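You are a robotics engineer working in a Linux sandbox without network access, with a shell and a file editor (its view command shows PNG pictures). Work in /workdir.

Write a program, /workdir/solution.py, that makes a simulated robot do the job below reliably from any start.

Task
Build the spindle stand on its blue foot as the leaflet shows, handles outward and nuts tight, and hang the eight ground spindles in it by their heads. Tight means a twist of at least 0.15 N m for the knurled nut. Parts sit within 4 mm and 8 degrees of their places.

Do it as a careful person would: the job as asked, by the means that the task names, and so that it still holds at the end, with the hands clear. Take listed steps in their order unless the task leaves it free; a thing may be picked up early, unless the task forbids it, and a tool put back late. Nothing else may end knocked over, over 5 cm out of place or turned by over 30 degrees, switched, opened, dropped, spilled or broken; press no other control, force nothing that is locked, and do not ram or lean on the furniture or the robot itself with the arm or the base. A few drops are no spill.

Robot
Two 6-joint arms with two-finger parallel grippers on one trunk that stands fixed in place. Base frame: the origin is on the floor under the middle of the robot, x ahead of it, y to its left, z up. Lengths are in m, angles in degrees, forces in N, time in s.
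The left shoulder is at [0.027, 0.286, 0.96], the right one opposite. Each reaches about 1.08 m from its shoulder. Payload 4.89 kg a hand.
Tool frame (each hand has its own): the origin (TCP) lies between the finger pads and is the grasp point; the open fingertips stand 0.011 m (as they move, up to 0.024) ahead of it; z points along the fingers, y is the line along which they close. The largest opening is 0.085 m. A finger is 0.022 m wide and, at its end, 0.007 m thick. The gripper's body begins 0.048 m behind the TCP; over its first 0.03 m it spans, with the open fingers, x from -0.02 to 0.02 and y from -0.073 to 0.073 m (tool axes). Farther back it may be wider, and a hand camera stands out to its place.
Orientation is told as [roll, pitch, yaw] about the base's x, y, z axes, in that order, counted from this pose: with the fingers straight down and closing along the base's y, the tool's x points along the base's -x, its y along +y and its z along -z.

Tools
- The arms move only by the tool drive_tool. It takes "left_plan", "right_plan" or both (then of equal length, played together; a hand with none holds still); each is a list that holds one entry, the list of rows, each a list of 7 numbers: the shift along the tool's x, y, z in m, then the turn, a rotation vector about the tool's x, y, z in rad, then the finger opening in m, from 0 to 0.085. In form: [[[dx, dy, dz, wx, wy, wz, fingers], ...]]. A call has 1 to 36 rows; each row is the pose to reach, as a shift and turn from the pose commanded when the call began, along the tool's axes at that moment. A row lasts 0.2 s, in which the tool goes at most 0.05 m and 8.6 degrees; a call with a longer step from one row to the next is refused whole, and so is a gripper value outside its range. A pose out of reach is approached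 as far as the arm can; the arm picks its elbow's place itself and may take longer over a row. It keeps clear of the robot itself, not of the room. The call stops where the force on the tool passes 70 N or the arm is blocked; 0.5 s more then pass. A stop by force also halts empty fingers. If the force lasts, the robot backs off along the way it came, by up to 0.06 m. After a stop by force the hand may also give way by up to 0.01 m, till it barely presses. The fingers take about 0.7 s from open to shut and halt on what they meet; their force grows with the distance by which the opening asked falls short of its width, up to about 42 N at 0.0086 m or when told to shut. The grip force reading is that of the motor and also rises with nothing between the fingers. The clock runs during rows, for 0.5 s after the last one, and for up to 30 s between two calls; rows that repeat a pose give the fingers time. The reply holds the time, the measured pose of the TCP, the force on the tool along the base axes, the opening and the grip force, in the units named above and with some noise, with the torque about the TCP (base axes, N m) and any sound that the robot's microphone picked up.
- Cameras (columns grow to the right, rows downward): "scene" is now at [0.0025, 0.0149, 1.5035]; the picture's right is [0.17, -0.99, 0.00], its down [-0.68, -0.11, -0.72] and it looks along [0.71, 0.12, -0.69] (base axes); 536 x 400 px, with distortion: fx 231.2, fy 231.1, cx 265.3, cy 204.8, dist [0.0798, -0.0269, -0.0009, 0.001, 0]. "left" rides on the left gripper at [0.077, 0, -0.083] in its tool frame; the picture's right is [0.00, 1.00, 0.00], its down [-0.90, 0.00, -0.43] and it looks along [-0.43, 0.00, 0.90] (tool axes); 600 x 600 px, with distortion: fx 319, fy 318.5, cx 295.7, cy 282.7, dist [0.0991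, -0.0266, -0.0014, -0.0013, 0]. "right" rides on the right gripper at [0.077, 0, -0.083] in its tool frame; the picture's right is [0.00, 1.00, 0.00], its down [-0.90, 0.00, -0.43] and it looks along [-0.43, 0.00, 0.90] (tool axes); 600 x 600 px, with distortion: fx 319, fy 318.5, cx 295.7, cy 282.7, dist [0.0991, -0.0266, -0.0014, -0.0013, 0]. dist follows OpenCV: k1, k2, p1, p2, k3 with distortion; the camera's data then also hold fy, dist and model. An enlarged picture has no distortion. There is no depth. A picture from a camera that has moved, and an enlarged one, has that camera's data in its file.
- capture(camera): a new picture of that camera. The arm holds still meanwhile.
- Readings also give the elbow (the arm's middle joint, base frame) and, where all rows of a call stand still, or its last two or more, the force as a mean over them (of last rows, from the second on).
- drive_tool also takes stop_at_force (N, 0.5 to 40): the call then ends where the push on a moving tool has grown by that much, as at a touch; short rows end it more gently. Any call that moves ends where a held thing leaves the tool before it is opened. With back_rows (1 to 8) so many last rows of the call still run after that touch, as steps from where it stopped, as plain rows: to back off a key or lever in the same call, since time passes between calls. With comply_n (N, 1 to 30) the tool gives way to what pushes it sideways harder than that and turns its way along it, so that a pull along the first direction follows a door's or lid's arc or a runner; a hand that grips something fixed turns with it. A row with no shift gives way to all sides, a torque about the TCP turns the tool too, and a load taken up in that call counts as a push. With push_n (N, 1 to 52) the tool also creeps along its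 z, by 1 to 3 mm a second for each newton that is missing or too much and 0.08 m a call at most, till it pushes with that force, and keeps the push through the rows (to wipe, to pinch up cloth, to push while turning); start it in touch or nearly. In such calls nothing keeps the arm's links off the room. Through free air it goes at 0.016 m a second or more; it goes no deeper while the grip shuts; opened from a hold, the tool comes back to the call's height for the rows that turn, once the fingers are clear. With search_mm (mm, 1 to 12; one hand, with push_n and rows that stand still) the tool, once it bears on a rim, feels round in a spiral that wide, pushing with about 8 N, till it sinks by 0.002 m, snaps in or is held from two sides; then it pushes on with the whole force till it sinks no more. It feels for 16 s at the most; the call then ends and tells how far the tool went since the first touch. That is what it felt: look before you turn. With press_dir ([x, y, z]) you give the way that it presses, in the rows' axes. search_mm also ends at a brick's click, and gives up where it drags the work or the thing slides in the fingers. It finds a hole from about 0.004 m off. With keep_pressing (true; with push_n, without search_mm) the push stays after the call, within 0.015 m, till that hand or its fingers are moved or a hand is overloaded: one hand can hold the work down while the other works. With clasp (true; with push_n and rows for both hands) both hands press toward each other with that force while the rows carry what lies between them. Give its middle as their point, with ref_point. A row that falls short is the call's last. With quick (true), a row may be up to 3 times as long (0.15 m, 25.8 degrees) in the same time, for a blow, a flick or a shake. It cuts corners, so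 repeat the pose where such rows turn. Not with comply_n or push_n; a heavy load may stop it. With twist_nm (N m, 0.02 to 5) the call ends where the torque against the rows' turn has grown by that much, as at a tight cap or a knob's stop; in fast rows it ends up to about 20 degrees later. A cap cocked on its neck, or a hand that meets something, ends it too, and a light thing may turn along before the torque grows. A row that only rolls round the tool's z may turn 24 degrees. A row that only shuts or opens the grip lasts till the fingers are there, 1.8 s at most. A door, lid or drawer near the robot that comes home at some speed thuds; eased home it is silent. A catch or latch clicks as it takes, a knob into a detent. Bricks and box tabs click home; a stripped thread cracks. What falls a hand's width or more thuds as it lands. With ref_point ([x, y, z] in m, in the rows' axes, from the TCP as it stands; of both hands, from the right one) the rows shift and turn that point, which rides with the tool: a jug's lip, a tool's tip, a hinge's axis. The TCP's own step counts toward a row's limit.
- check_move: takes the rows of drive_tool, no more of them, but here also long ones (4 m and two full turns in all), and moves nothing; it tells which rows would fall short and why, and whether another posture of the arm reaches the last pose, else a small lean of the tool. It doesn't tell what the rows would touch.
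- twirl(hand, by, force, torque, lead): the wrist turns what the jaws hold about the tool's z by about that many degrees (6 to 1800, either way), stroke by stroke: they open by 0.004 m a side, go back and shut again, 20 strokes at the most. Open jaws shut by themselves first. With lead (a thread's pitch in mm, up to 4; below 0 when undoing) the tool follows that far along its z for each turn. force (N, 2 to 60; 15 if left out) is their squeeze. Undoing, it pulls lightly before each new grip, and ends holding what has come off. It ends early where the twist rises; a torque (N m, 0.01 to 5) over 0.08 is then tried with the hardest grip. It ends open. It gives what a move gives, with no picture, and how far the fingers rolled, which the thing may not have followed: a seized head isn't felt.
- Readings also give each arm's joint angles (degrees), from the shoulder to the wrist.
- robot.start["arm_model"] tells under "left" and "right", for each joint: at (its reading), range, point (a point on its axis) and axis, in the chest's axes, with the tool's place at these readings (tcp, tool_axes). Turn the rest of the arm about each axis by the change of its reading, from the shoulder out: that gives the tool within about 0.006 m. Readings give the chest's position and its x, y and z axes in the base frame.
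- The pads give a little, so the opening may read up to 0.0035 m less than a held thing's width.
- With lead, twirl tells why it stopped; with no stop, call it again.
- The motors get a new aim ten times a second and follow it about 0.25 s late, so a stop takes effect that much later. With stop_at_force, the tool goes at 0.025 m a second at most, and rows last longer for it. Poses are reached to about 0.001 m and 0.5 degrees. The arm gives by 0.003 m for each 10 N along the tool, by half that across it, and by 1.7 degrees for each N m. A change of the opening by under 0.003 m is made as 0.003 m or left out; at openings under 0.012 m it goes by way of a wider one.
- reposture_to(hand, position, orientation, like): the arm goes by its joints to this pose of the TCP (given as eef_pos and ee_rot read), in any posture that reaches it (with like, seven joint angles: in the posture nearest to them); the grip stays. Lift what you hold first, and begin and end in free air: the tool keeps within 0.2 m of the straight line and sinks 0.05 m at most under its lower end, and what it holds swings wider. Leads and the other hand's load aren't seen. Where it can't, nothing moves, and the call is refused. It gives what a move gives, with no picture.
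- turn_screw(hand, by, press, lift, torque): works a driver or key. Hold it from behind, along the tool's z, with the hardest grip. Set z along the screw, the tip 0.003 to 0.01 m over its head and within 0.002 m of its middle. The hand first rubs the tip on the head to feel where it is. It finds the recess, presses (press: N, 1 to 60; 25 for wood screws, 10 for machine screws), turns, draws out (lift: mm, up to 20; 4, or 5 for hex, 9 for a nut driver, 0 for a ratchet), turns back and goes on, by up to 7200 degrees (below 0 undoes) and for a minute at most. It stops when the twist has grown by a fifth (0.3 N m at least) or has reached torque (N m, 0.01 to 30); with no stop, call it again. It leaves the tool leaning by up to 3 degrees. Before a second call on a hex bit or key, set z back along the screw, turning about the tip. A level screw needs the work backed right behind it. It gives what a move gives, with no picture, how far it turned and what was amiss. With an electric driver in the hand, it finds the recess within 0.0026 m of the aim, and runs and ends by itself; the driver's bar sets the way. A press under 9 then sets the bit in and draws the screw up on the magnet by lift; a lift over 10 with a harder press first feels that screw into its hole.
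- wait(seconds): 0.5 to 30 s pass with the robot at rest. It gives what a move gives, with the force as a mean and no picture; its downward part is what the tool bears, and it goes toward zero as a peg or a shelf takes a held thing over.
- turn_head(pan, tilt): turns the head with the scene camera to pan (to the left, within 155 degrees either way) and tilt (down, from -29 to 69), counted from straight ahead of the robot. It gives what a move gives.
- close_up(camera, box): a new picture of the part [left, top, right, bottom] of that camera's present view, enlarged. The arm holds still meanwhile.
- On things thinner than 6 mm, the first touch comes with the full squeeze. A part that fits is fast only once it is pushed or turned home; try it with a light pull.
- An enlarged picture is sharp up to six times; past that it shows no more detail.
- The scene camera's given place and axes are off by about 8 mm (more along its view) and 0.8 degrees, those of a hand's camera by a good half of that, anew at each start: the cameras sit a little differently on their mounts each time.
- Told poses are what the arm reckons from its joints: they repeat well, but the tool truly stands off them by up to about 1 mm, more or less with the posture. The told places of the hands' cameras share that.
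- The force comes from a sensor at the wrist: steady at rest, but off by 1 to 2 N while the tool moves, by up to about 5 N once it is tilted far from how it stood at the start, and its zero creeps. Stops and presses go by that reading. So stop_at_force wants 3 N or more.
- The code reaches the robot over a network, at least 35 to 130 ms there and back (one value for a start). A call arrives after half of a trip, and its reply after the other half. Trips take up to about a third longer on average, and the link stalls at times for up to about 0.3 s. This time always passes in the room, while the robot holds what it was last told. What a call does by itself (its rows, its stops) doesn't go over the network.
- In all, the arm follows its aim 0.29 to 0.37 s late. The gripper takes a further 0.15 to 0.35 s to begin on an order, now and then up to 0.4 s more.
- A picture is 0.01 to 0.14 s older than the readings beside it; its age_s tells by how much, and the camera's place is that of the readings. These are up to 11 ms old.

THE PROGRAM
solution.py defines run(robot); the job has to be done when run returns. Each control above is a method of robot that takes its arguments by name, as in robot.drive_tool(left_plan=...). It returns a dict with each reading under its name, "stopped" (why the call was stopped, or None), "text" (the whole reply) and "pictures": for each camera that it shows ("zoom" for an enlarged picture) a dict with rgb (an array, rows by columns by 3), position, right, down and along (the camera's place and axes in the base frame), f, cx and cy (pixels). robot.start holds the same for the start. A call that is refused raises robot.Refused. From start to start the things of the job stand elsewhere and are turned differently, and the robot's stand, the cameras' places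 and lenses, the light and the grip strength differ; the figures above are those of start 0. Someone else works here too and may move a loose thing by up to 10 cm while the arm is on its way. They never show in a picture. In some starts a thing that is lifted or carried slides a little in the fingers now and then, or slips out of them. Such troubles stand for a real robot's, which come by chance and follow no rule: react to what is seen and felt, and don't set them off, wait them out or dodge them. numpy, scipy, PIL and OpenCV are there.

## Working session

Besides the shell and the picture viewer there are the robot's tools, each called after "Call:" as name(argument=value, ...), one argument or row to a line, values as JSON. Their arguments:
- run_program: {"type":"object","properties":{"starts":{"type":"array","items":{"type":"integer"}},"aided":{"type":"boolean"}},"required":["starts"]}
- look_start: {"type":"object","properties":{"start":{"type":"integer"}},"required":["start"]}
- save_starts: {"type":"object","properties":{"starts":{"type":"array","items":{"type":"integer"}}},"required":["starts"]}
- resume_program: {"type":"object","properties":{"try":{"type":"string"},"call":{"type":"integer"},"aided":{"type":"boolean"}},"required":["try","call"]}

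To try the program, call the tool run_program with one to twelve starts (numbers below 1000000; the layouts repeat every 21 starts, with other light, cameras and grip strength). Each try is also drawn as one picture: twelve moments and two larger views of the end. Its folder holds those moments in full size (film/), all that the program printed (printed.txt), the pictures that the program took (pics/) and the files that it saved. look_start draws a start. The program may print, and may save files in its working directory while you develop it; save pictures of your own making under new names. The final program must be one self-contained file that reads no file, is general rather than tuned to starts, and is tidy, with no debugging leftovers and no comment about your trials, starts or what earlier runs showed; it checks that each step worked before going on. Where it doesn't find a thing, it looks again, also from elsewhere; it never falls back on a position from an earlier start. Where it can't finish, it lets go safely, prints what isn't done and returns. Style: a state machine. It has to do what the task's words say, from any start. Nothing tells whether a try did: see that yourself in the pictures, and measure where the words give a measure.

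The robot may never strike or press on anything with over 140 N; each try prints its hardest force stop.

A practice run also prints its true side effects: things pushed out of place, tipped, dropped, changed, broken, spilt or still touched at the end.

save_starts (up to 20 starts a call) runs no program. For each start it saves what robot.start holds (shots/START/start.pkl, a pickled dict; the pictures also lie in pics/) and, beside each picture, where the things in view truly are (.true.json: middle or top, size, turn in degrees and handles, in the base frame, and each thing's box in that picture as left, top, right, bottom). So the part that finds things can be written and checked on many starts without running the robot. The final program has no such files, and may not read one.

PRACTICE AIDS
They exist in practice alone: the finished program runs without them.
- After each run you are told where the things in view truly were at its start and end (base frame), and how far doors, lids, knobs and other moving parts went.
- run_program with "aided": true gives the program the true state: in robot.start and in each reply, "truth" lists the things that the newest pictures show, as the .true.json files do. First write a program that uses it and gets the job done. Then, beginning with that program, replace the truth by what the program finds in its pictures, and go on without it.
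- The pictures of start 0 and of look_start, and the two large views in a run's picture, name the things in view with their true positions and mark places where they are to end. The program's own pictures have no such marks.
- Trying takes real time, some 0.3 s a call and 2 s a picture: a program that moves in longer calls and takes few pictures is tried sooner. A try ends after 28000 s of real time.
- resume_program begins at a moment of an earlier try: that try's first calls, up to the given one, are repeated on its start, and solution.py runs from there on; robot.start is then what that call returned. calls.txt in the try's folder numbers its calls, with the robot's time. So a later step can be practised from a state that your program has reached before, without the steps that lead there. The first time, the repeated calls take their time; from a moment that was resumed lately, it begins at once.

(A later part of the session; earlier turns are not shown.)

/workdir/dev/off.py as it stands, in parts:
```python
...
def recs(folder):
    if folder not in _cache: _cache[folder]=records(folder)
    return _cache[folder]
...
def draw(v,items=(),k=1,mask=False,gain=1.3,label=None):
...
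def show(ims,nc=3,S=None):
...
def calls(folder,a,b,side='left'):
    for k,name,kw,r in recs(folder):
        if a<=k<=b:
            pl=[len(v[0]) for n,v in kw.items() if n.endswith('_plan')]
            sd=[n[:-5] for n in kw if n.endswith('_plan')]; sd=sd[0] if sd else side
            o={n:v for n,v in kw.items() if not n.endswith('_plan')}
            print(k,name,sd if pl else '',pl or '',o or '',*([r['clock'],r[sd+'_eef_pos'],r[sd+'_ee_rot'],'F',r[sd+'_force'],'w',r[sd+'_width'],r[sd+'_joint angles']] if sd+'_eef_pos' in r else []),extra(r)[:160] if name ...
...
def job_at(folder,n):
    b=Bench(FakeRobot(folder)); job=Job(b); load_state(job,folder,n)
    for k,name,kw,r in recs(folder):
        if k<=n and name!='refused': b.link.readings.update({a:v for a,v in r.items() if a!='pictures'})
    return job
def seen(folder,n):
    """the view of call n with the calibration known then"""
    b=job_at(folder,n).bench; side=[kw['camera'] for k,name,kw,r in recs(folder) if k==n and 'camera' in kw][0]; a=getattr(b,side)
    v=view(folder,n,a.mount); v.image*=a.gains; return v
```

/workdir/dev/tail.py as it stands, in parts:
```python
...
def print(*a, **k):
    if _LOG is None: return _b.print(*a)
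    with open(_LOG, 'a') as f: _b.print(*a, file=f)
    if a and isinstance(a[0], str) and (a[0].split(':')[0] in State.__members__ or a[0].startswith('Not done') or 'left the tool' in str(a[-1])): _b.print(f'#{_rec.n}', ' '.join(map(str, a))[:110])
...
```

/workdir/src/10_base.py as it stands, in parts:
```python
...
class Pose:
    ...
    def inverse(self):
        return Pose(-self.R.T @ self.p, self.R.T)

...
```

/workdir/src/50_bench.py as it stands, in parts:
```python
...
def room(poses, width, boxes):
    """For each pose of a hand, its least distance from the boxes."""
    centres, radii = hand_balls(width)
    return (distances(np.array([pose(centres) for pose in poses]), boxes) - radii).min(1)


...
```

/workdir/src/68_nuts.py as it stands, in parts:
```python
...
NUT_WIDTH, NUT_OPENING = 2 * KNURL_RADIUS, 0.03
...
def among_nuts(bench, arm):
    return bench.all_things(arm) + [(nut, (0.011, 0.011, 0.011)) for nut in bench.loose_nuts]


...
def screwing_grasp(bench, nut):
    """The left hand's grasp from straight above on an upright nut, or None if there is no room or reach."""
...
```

View /workdir/pics/m.png

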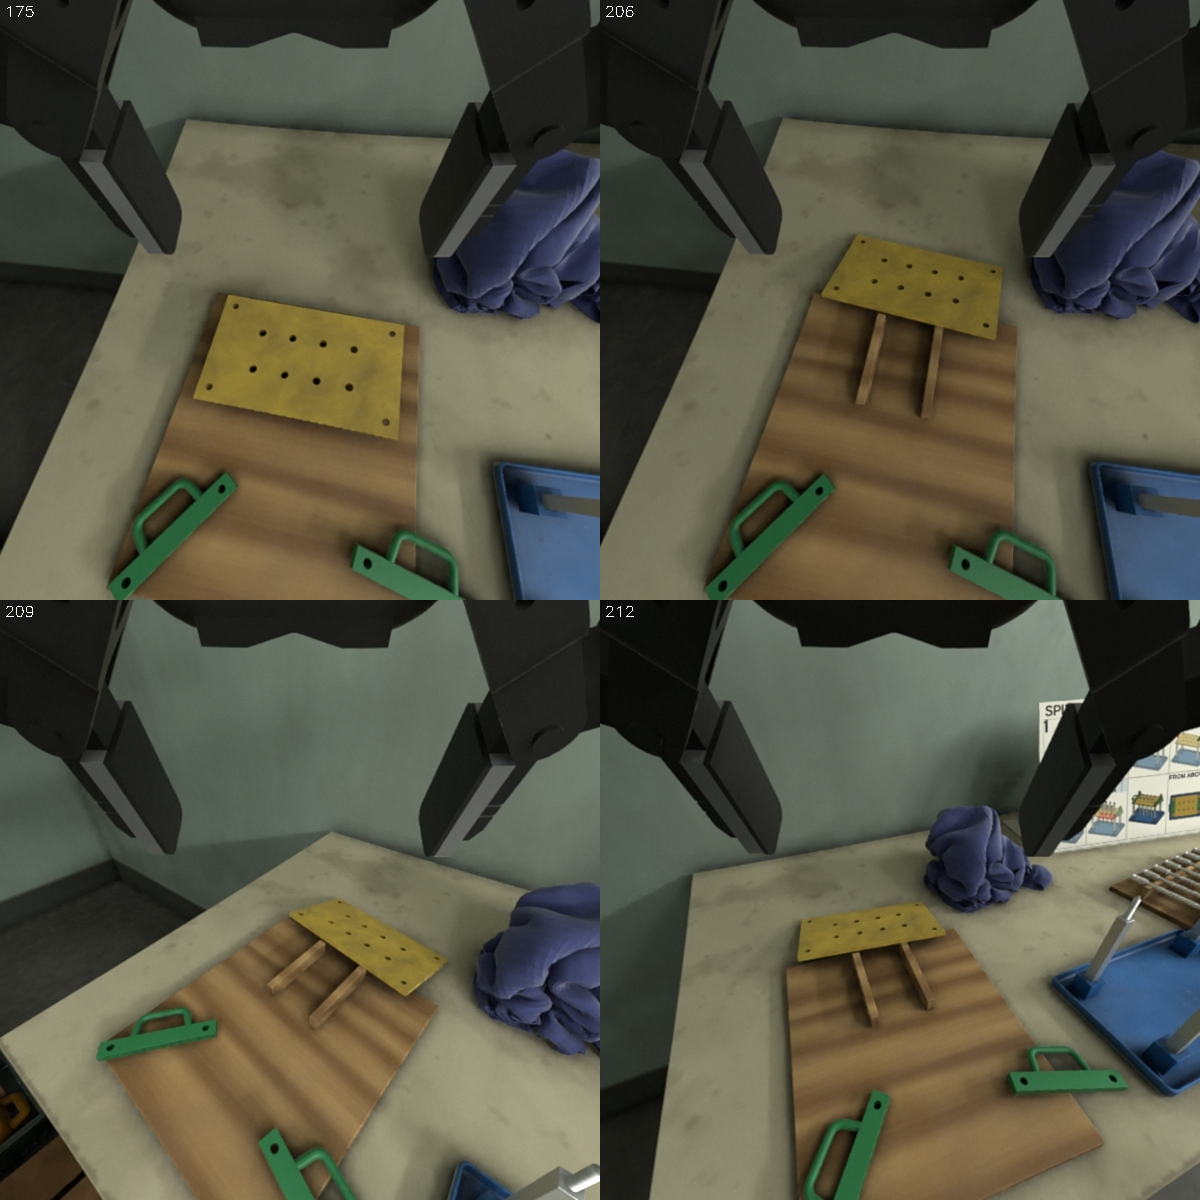

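```bash
cd /workdir && grep -h "^#[0-9]* nut \[\|nuts \[" runs/025_start53/log.txt | head -8 | cut -c1-200; python3 - <<'E'
exec(open('dev/off.py').read())
f='025_start53'
job=job_at(f,338); b=job.bench
print(b.rack.inverse()(job.nut.p), [b.rack.inverse()(n.p) for n in b.loose_nuts], b.stand.p)
g=screwing_grasp(b,job.nut); print(g.p,g.yaw, room([g],NUT_OPENING,among_nuts(b,b.left)))
calls(f,342,348)
ns=[n for n,name,kw,r in recs(f) if 326<=n<=343 and r.get('pictures') and 'camera' in kw]; print(ns)
show([draw(seen(f,n),label=n) for n in ns[-4:]],4,400)
E
```

```text
#258 nuts [array([0.676 , 0.0931, 0.7573]), array([ 0.668 , -0.0289,  0.7573]), array([ 0.648 , -0.0749,  0.7573]), array([ 0.64  , -0.1449,  0.7573])]
#267 nut [0.6764 0.0914 0.7601] [-0.0305 -0.0342  0.9989] 2.6276 0.8
#292 nuts [array([ 0.6676, -0.0278,  0.7573]), array([ 0.6476, -0.0758,  0.7573]), array([ 0.6396, -0.1458,  0.7573])]
#301 nut [ 0.6665 -0.0295  0.76  ] [-0.0328 -0.0384  0.9987] 2.8977 0.7796
#329 nuts [array([ 0.6478, -0.0762,  0.7573]), array([ 0.6398, -0.1462,  0.7573])]
#338 nut [ 0.6478 -0.0763  0.7497] [ 0.0054 -0.0314  0.9995] 1.8253 0.7647
#374 nuts [array([ 0.6477, -0.0762,  0.7573]), array([ 0.6397, -0.1462,  0.7573])]
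#383 nut [ 0.6477 -0.0764  0.7498] [-0.0518 -0.0165  0.9985] 3.1159 0.7951
[-0.118  -0.048   0.0005] [array([-0.1261, -0.1179,  0.008 ])] [0.7409 0.2778 0.7733]
[ 0.6478 -0.0763  0.7683] -175.1755114516911 [0.005]
342 drive_tool left [23]  868.9 [0.6463, -0.0765, 0.7987] [0.0, 0.1, 4.6] F [-0.3, 0.0, 0.1] w 0.0295 [30.2, 48.7, 0.0, 71.9, 120.5, 90.0, 34.8] 
343 close_up   {'camera': 'left', 'box': [252, 257, 352, 357]} 
344 drive_tool left [3]  870.3 [0.65, -0.0777, 0.7978] [0.0, 0.1, 4.6] F [-0.3, 0.5, -0.2] w 0.0295 [30.1, 49.2, 0.0, 71.0, 120.2, 90.0, 34.8] 
345 drive_tool left [2]  871.4 [0.6488, -0.0769, 0.7977] [0.0, 0.1, 4.6] F [0.0, 0.4, -0.1] w 0.0295 [30.1, 49.0, 0.0, 71.4, 120.4, 90.0, 34.8] 
346 drive_tool left [2]  872.5 [0.65, -0.0767, 0.7978] [0.0, 0.1, 4.6] F [-0.3, -0.3, -0.6] w 0.0295 [30.1, 49.1, 0.0, 71.2, 120.3, 90.0, 34.7] 
347 drive_tool left [2]  873.6 [0.6492, -0.0775, 0.7978] [0.0, 0.1, 4.6] F [1.0, -0.4, 0.0] w 0.0295 [30.2, 49.1, 0.0, 71.2, 120.3, 90.0, 34.8] 
348 drive_tool left [3] {'stop_at_force': 6} 875.6 [0.649, -0.0776, 0.7738] [0.0, 0.1, 4.6] F [-0.2, 0.5, 1.0] w 0.0295 [30.1, 50.9, 0.0, 71.8, 122.7, 89.9, 34.8] stopped in row 3 (left hand): the force on the tool changed by as much as was asked; the commanded pose now lies on the row's line, as far along as the tool got
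[329, 332, 335, 338, 343]
```

View /workdir/pics/m.png

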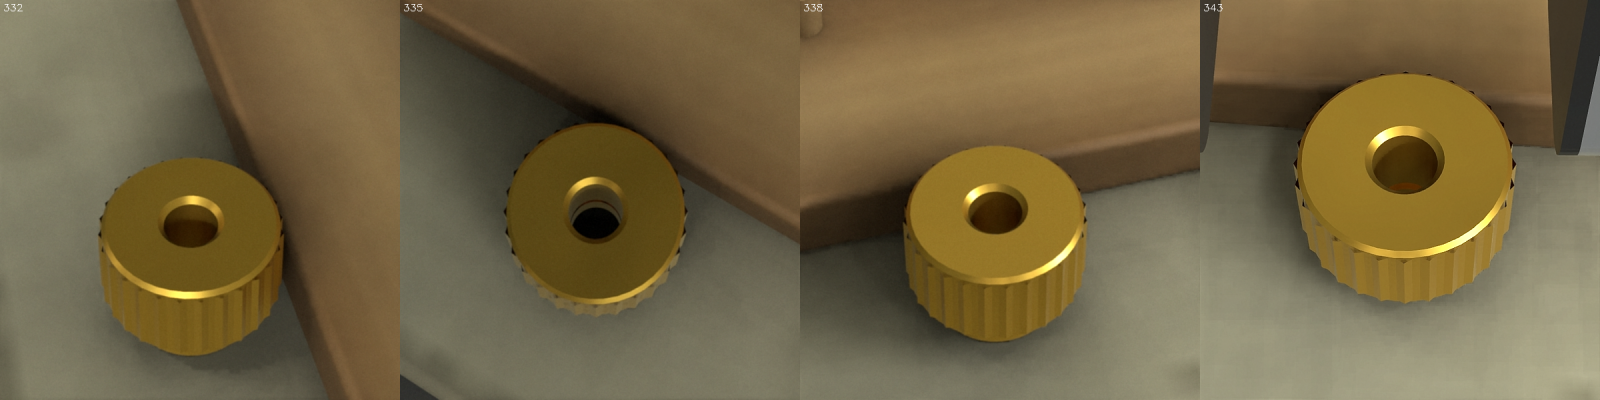

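```bash
cd /workdir && wc -l src/*.py dev/*.py | tail -60 && cat src/10_base.py src/20_view.py
```

```text
   117 src/10_base.py
   347 src/20_view.py
   263 src/30_arm.py
   160 src/40_parts.py
   318 src/50_bench.py
    44 src/55_hands.py
    97 src/60_foot.py
   149 src/62_legs.py
    95 src/64_plate.py
   118 src/66_handles.py
   369 src/68_nuts.py
   159 src/70_spindles.py
    81 src/80_review.py
   264 src/90_job.py
     2 dev/all.py
    25 dev/col.py
    42 dev/e1.py
    37 dev/e2.py
    22 dev/e3.py
    12 dev/e4.py
     7 dev/e5.py
    22 dev/e6.py
     3 dev/e7.py
     7 dev/ed.py
    64 dev/lib0.py
    24 dev/m1.py
    30 dev/m2.py
    11 dev/mont.py
    13 dev/nuts_tab.py
    69 dev/off.py
    10 dev/quick.py
     2 dev/t.py
    37 dev/t_route.py
   103 dev/tail.py
    74 dev/vis0.py
  3197 total
"""Builds the spindle stand on its blue foot and hangs the eight spindles in it.

A state machine (class Job) takes the leaflet's steps in order: foot, legs, plate,
handles, nuts, spindles.  Parts are found by colour and shape, and then measured by
fitting their edges in the pictures of the hand cameras, which calibrate themselves
on the foot first.  Lengths are in m, angles in degrees, unless said otherwise.
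"""
import re
from enum import Enum, auto
from itertools import product

import cv2
import numpy as np
from scipy.ndimage import gaussian_filter1d
from scipy.spatial.distance import cdist
from scipy.spatial.transform import Rotation

# ---------------------------------------------------------------- geometry

X, Y, Z = np.eye(3)
FINGERS_DOWN = np.diag([-1.0, 1.0, -1.0])


def unit(v):
    v = np.asarray(v, float)
    return v / (np.linalg.norm(v, axis=-1, keepdims=True) + 1e-12)


def norm(v):
    return float(np.linalg.norm(v))


def rotation(vector):
    """The matrix of a rotation vector (rad)."""
    return cv2.Rodrigues(np.asarray(vector, float))[0]


def rotation_vector(matrix):
    return Rotation.from_matrix(matrix).as_rotvec()


def about(axis, angle):
    return rotation(unit(axis) * np.radians(angle))


def swing(a, b):
    """The rotation vector that takes direction a to direction b by the shortest way."""
    cross = np.cross(unit(a), unit(b))
    return unit(cross) * np.arctan2(norm(cross), unit(a) @ unit(b))


def angle_between(a, b):
    return np.degrees(norm(swing(a, b)))


def heading(v):
    return np.degrees(np.arctan2(v[1], v[0]))


def wrap(angle, period=360.0):
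    return (angle + period / 2) % period - period / 2


def level(v):
    return np.array([v[0], v[1], 0.0])


def at_height(p, z):
    return np.array([p[0], p[1], z])


def tool_axes(head=0.0, lean=0.0, roll=0.0):
    """Fingers down, leant forward by `lean`, turned to `head`, rolled about themselves."""
    return about(Z, head) @ about(Y, -lean) @ FINGERS_DOWN @ about(Z, roll)


class Pose:
    """A place and axes."""

    def __init__(self, p, R=None):
        self.p = np.array(p, float)
        self.R = np.eye(3) if R is None else np.array(R, float)

    def __call__(self, points):
        return np.asarray(points, float) @ self.R.T + self.p

    def __matmul__(self, other):
        return Pose(self(other.p), self.R @ other.R)

    def inverse(self):
        return Pose(-self.R.T @ self.p, self.R.T)

    def shifted(self, shift):
        return Pose(self.p + shift, self.R)

    def turned(self, vector, centre=None):
        centre = self.p if centre is None else centre
        turn = rotation(vector)
        return Pose(centre + turn @ (self.p - centre), turn @ self.R)

    @property
    def yaw(self):
        return heading(self.R[:, 0])

    @property
    def tilt(self):
        return angle_between(self.R[:, 2], Z)


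def turn_between(a, b):
    """The angle by which two poses differ."""
    return np.degrees(np.arccos(np.clip(((a.R * b.R).sum() - 1) / 2, -1, 1)))


class Setback(Exception):
    """A step did not work; the state machine looks again and retries."""


# ---------------------------------------------------------------- pictures


class View:
    """A picture with its camera's geometry; `mount` corrects its told pose and `gains` its colours."""

    def __init__(self, picture, mount=np.zeros(6), gains=1.0, tool=None, width=None):
        self.image = (picture["rgb"] * gains).astype(np.float32)
        axes = np.column_stack([picture[name] for name in ("right", "down", "along")])
        self.told = Pose(picture["position"], Rotation.from_matrix(axes).as_matrix())
        self.f, self.fy = picture["f"], picture.get("fy", picture["f"])
        self.cx, self.cy = picture["cx"], picture["cy"]
        self.dist = np.array(picture.get("dist", np.zeros(5)), float)
        self.tool, self.width = tool, width
        self.correct(mount)
        self.clear = np.ones(self.image.shape[:2], np.uint8)
        for piece in gripper_pieces(width) if tool else []:
            self.hide(tool(piece))

    def correct(self, mount, shift=0.0):
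        self.pose = (self.told @ Pose(mount[:3], rotation(mount[3:]))).shifted(shift)

    def project(self, points):
        d = (np.asarray(points) - self.pose.p) @ self.pose.R
        depth = np.maximum(d[..., 2], 1e-3)
        x, y = d[..., 0] / depth, d[..., 1] / depth
        k1, k2, p1, p2, k3 = self.dist
        r = np.minimum(x * x + y * y, 2.0)
        gain = 1 + r * (k1 + r * (k2 + r * k3))
        return np.stack([self.cx + self.f * (x * gain + 2 * p1 * x * y + p2 * (r + 2 * x * x)),
                         self.cy + self.fy * (y * gain + p1 * (r + 2 * y * y) + 2 * p2 * x * y)], -1)

    def ray(self, pixel):
        matrix = np.array([[self.f, 0, self.cx], [0, self.fy, self.cy], [0, 0, 1]])
        flat = cv2.undistortPointsIter(np.array(pixel, float).reshape(-1, 1, 2), matrix, self.dist,
                                       None, None, (3, 30, 1e-9)).reshape(-1, 2)
        return (np.c_[flat, np.ones(len(flat))] @ self.pose.R.T).reshape(np.shape(pixel)[:-1] + (3,))

    def at_height(self, pixel, z):
        ray = self.ray(pixel)
        return self.pose.p + ray * (z - self.pose.p[2]) / ray[..., 2:]

    def pixels_per_metre(self, point):
        return self.f / max((point - self.pose.p) @ self.pose.R[:, 2], 0.03)

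    def hide(self, points):
        """Leave out the part of the picture that the convex body with these corners covers."""
        pixels = np.clip(self.project(points), -2e4, 2e4).astype(np.int32)
        cv2.fillConvexPoly(self.clear, cv2.convexHull(pixels), 0)

    def shows(self, pixels):
        return sample(self.clear, pixels, cv2.INTER_NEAREST) > 0

    def smooth(self, sigma):
        return cv2.GaussianBlur(self.image, (0, 0), max(float(sigma), 0.6))


def gripper_pieces(width):
    """Corner points of convex pieces that enclose the gripper, in the tool's frame."""
    lead, half = fingertip_lead(width), width / 2

    def slab(outline, depth):
        return np.array([[x, y, z] for y, z in outline for x in (-depth, depth)])

    pieces = [slab([(y, z) for y in (-0.043, 0.043) for z in (-0.06, -0.085)], 0.033)]
    for side in (np.array([1, 1, 1]), np.array([1, -1, 1])):
        pad = [(half - 0.0003, lead + 0.001), (half + 0.009, lead + 0.001),
               (half - 0.0003, lead - 0.039), (half + 0.012, lead - 0.039)]
        back = [(half + 0.004, lead - 0.025), (half + 0.016, lead - 0.025), (half + 0.004, lead - 0.05),
                (half + 0.033, lead - 0.046), (half + 0.031, lead - 0.058)]
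        link = [(half + 0.001, lead - 0.039), (half + 0.014, lead - 0.037), (0.005, -0.07), (0.02, -0.08)]
        knuckle = [(half + 0.03, lead - 0.044), (half + 0.01, lead - 0.05), (0.069, -0.07), (0.03, -0.085)]
        pieces += [slab(outline, depth) * side for outline, depth in
                   ((pad, 0.012), (back, 0.012), (link, 0.021), (knuckle, 0.012))]
    return pieces


def sample(image, pixels, how=cv2.INTER_LINEAR):
    """The image's values at an array of pixels; 0 outside."""
    flat = np.reshape(pixels, (-1, 2)).astype(np.float32)
    padded = np.vstack([flat, np.zeros((-len(flat) % 1024, 2), np.float32)]).reshape(-1, 1024, 2)
    values = cv2.remap(image, padded, None, how, borderMode=cv2.BORDER_CONSTANT)
    return values.reshape((-1,) + image.shape[2:])[:len(flat)].reshape(np.shape(pixels)[:-1] + image.shape[2:])


# ---------------------------------------------------------------- fitting edges


class Edges:
    """Points on a part's edges, each with the edge's direction and a direction across it.

    `sign` is 1 where the picture grows brighter in the across direction, 0 where any change counts.
    """

    def __init__(self, points, along, across, sign=0):
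        self.points = np.reshape(points, (-1, 3))
        self.along = np.broadcast_to(along, self.points.shape)
        self.across = np.broadcast_to(across, self.points.shape)
        self.sign = np.broadcast_to(sign, len(self.points))

    def __getitem__(self, keep):
        return Edges(self.points[keep], self.along[keep], self.across[keep], self.sign[keep])

    def placed(self, pose):
        return Edges(pose(self.points), self.along @ pose.R.T, self.across @ pose.R.T, self.sign)


def joined(parts):
    return Edges(*(np.concatenate([getattr(part, name) for part in parts])
                   for name in ("points", "along", "across", "sign")))


def segment(a, b, across, count, sign=0):
    a, b = np.array(a, float), np.array(b, float)
    share = (np.arange(count)[:, None] + 1.0) / (count + 1)
    return Edges(a + (b - a) * share, unit(b - a), unit(across), sign)


def rectangle(centre, half_x, half_y, count, sign=0):
    sides = [(X * half_x, Y * half_y), (-X * half_x, Y * half_y), (Y * half_y, X * half_x), (-Y * half_y, X * half_x)]
    return joined([segment(centre + out - run, centre + out + run, out, count, sign) for out, run in sides])


def circle(centre, radius, count, sign=0):
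    angles = np.arange(count) * 2 * np.pi / count
    out = np.c_[np.cos(angles), np.sin(angles), np.zeros(count)]
    return Edges(centre + radius * out, np.cross(Z, out), out, sign)


def rod_outline(eye, radius, low, high, count, centre=(0, 0, 0)):
    """The two sides of a cylinder along z, as seen from `eye`."""
    towards = level(eye - centre)
    forward = min(radius / max(norm(towards), 1e-6), 0.9)
    sides = [forward * unit(towards) + side * np.sqrt(1 - forward ** 2) * np.cross(Z, unit(towards))
             for side in (-1, 1)]
    return joined([segment(centre + radius * out + low * Z, centre + radius * out + high * Z, out, count)
                   for out in sides])


def bar_outline(eye, half, low, high, count):
    """The two outer edges of a square bar along z, as seen from `eye`."""
    corners = half * np.array([[1, 1, 0], [1, -1, 0], [-1, 1, 0], [-1, -1, 0]])
    aside = np.cross(Z, unit(level(eye)))
    bearing = unit(corners - level(eye)) @ aside
    return joined([segment(corners[k] + low * Z, corners[k] + high * Z, out, count)
                   for k, out in ((bearing.argmax(), aside), (bearing.argmin(), -aside))])


def contrast(before, after, sign, brightness):
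    """The change of colour across edges, as a share of the brightness there."""
    change = (after - before) / (brightness + 12.0)
    return np.where(sign == 0, np.sqrt((change ** 2).mean(-1)), change.mean(-1) * sign)


class Trace:
    """The edges that a picture shows within `reach` of the places where a model expects them."""

    def __init__(self, view, edges, reach, choices):
        self.view = view
        self.pixels = view.project(edges.points)
        along = unit(view.project(edges.points + 1e-4 * edges.along) - self.pixels)
        self.normal = along[:, ::-1] * [-1, 1]
        outward = view.project(edges.points + 1e-4 * edges.across) - self.pixels
        self.normal *= np.where((outward * self.normal).sum(1) < 0, -1, 1)[:, None]
        self.scale = view.pixels_per_metre(edges.points.mean(0))
        span = max(reach * self.scale, 1.5)
        step = max(0.5, span / 14)
        offsets = step * np.arange(-np.ceil(span / step) - 5, np.ceil(span / step) + 6)
        across = self.pixels[:, None] + self.normal[:, None] * offsets[:, None]
        image = view.smooth(0.6 * step)
        profile = np.mean([sample(image, across + k * max(1, step) * along[:, None]) for k in range(-2, 3)], 0)
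        profile = gaussian_filter1d(profile, 1.0, axis=1)
        strength = contrast(profile[:, 2:-6], profile[:, 6:-2], edges.sign[:, None], profile.mean((1, 2), keepdims=True))
        left, middle, right = strength[:, :-2], strength[:, 1:-1], strength[:, 2:]
        peak = (middle >= left) & (middle > right) & (middle > 0.03) & view.shows(across[:, 5:-5])
        peak &= middle > 0.25 * (middle * peak).max(1, keepdims=True)
        fine = offsets[5:-5] + step * 0.5 * (left - right) / np.minimum(left - 2 * middle + right, -1e-9)
        best = np.argsort(-middle * peak, axis=1)[:, :choices]
        self.found = np.where(np.take_along_axis(peak, best, 1), np.take_along_axis(fine, best, 1), np.inf)
        self.visible = view.shows(across[:, [3, len(offsets) // 2, -4]]).sum(1) >= 2

    def misses(self, points):
        """For each model point, the distance (m) to the nearest edge found for it; inf for none."""
        moved = ((self.view.project(points) - self.pixels) * self.normal).sum(1)
        gaps = moved[:, None] - self.found
        return gaps[np.arange(len(gaps)), np.abs(gaps).argmin(1)] / self.scale


def robust_solve(misses, x, spread):
    """Least squares that shrugs off outliers; `spread` is how far each unknown may be from 0."""
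    x, free = x.copy(), np.nonzero(spread)[0]
    for _ in range(5):
        r = misses(x)
        use = np.isfinite(r)
        if use.sum() < 6:
            break
        r = r[use]
        nudges = np.eye(len(x))[free] * spread * 1e-4
        J = np.clip(np.column_stack([(misses(x + nudge)[use] - r) / 1e-4 for nudge in nudges]), -1, 1)
        sigma = max(1.5 * np.median(np.abs(r)), 5e-5)
        weight = 1 / (1 + (r / (2 * sigma)) ** 2) ** 2 / (3 * sigma) ** 2
        curvature = J.T @ (J * weight[:, None]) + np.eye(len(free))
        x[free] -= spread[free] * np.linalg.solve(curvature, J.T @ (weight * r) + x[free] / spread[free])
    return x


def leeway(x=0.0, y=0.0, z=0.0, roll=0.0, pitch=0.0, yaw=0.0):
    """How far a pose may be off, along and about its own axes."""
    return np.r_[x, y, z, np.radians([roll, pitch, yaw])]


def displaced(pose, x):
    return pose @ Pose(x[:3], rotation(x[3:6]))


def seen_from(view, shape, pose):
    return shape(pose.inverse()(view.pose.p))


def agreement(views, shape, pose, within=0.0005):
    """The share of a shape's visible edge points that the pictures bear out."""
    hits = total = count = 0
    for view in views:
        edges = seen_from(view, shape, pose).placed(pose)
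        trace = Trace(view, edges, 2 * within, 3)
        near = np.abs(trace.misses(edges.points)) < max(within, 0.7 / trace.scale)
        hits, total, count = hits + (near & trace.visible).sum(), total + trace.visible.sum(), count + len(near)
    return hits / max(total, 0.3 * count)


def refine(views, shape, pose, spread, reaches=(0.002, 0.0012, 0.0008)):
    """Fit a shape's edges to the pictures, starting from a pose that is off by about `spread`."""
    x = np.zeros(6)
    for stage, reach in enumerate(reaches):
        now = displaced(pose, x)
        models = [seen_from(view, shape, now) for view in views]
        traces = [Trace(view, model.placed(now), reach, 3 if stage else 1) for view, model in zip(views, models)]
        x = robust_solve(lambda x: np.concatenate([trace.misses(displaced(pose, x)(model.points))
                                                   for trace, model in zip(traces, models)]), x, spread)
    return displaced(pose, x)


def scan(views, shape, pose, reach, turn=0.0, depth=0.0, step=0.0015, axes=(X, Y, Z)):
    """The best place for a shape on a grid: shifted along two of its axes, turned about the third
    and moved by up to `depth` along the first view's line of sight."""
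    def grid(limit, pitch):
        return np.arange(-round(limit / pitch), round(limit / pitch) + 1) * pitch

    first, second, third = (pose.R @ axis for axis in axes)
    runs = [grid(limit, step) for limit in np.broadcast_to(reach, 2)]
    shifts = (runs[0][:, None, None] * first + runs[1][None, :, None] * second).reshape(-1, 3)
    models = [seen_from(view, shape, pose) for view in views]
    images = [view.smooth(0.45 * step * view.pixels_per_metre(pose.p)) for view in views]
    arm = max(np.linalg.norm(np.cross(models[0].points, axes[2]), axis=1).max(), step)
    best = (-1.0, pose)
    for angle, nearer in product(grid(np.radians(turn), step / arm), grid(depth, 3 * step)):
        trial, score = pose.turned(third * angle).shifted(nearer * unit(views[0].pose.p - pose.p)), 0.0
        for view, model, image in zip(views, models, images):
            edges = model.placed(trial)
            places = edges.points + shifts[:, None]
            before, after = (view.project(places + k * 0.7 * step * edges.across) for k in (-1, 1))
            a, b = sample(image, before), sample(image, after)
            strength = np.clip(contrast(a, b, edges.sign, (a + b).mean(-1, keepdims=True) / 2), 0, 0.35)
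            score = score + np.where(view.shows(before) & view.shows(after), strength, 0.04).mean(1)
        if score.max() > best[0]:
            best = (score.max(), trial.shifted(shifts[score.argmax()]))
    return best[1]


# ---------------------------------------------------------------- colours and maps


def tints(rgb):
    """Red and blue against green (logarithms), and the brightness."""
    rgb = rgb.astype(np.float32) + 4
    return np.log(rgb[..., 0] / rgb[..., 1]), np.log(rgb[..., 2] / rgb[..., 1]), rgb.mean(-1)


def is_blue(rgb):
    red, blue, _ = tints(rgb)
    return (red < -0.25) & (blue > 0.15)


def is_green(rgb):
    red, blue, _ = tints(rgb)
    return (red < -0.3) & (blue < -0.1)


def is_yellow(rgb):
    red, blue, _ = tints(rgb)
    return (blue < -0.5) & (blue + 1.2 * red < -0.36) & (red > -0.12)


def is_brass(rgb):
    red, blue, _ = tints(rgb)
    return (blue < -0.75) & (blue + 0.8 * red < -0.55)


def is_wood(rgb):
    red, blue, _ = tints(rgb)
    return (red > 0.11) & (red - blue > 0.45) & ~is_yellow(rgb)


class Plan:
    """A square piece of a level plane, seen from above; rows run along x and columns along y."""

    def __init__(self, centre, half, cell):
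        self.cell = cell
        run = np.arange(-round(half / cell), round(half / cell) + 1) * cell
        self.points = centre + run[:, None, None] * X + run[None, :, None] * Y

    def colours(self, view):
        """The colour of each cell in a picture, and whether the picture shows that cell."""
        pixels = view.project(self.points)
        middle = self.points[len(self.points) // 2, len(self.points) // 2]
        image = view.smooth(0.3 * self.cell * view.pixels_per_metre(middle))
        ahead = (self.points - view.pose.p) @ view.pose.R[:, 2] > 0.03
        return sample(image, pixels), view.shows(pixels) & ahead

    def votes(self, views, test):
        """From 1 where the pictures show the colour to -1 where they do not; 0 where none shows."""
        total = shown = 0.0
        for view in views:
            colours, seen = self.colours(view)
            total, shown = total + seen * (2.0 * test(colours) - 1), shown + seen
        return (total / np.maximum(shown, 1)).astype(np.float32)

    def stencil(self, boxes, yaw, margin=0.0):
        """A mask of boxes (x, y, half length, half width), turned by yaw, on this plan's grid."""
        radius = max(np.hypot(abs(x) + a + margin, abs(y) + b + margin) for x, y, a, b in boxes)
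        local = Plan(np.zeros(3), radius, self.cell).points @ about(Z, yaw)
        return np.any([(np.abs(local[..., 0] - x) <= a + margin) & (np.abs(local[..., 1] - y) <= b + margin)
                       for x, y, a, b in boxes], axis=0).astype(np.float32)

    def match(self, votes, boxes, yaws, rim):
        """The pose at which the boxes hold the colour and a rim round them does not, and its score."""
        best = (-np.inf, None)
        for yaw in yaws:
            outer, inner = self.stencil(boxes, yaw, rim), self.stencil(boxes, yaw)
            inner = np.pad(inner, (len(outer) - len(inner)) // 2)
            kernel = 0.6 * inner / inner.sum() - 0.4 * (outer - inner) / (outer - inner).sum()
            score = cv2.filter2D(votes, -1, kernel, borderType=cv2.BORDER_CONSTANT)
            cell = np.unravel_index(score.argmax(), score.shape)
            if score[cell] > best[0]:
                best = (float(score[cell]), Pose(self.points[cell], about(Z, yaw)))
        return best[1], best[0]
```

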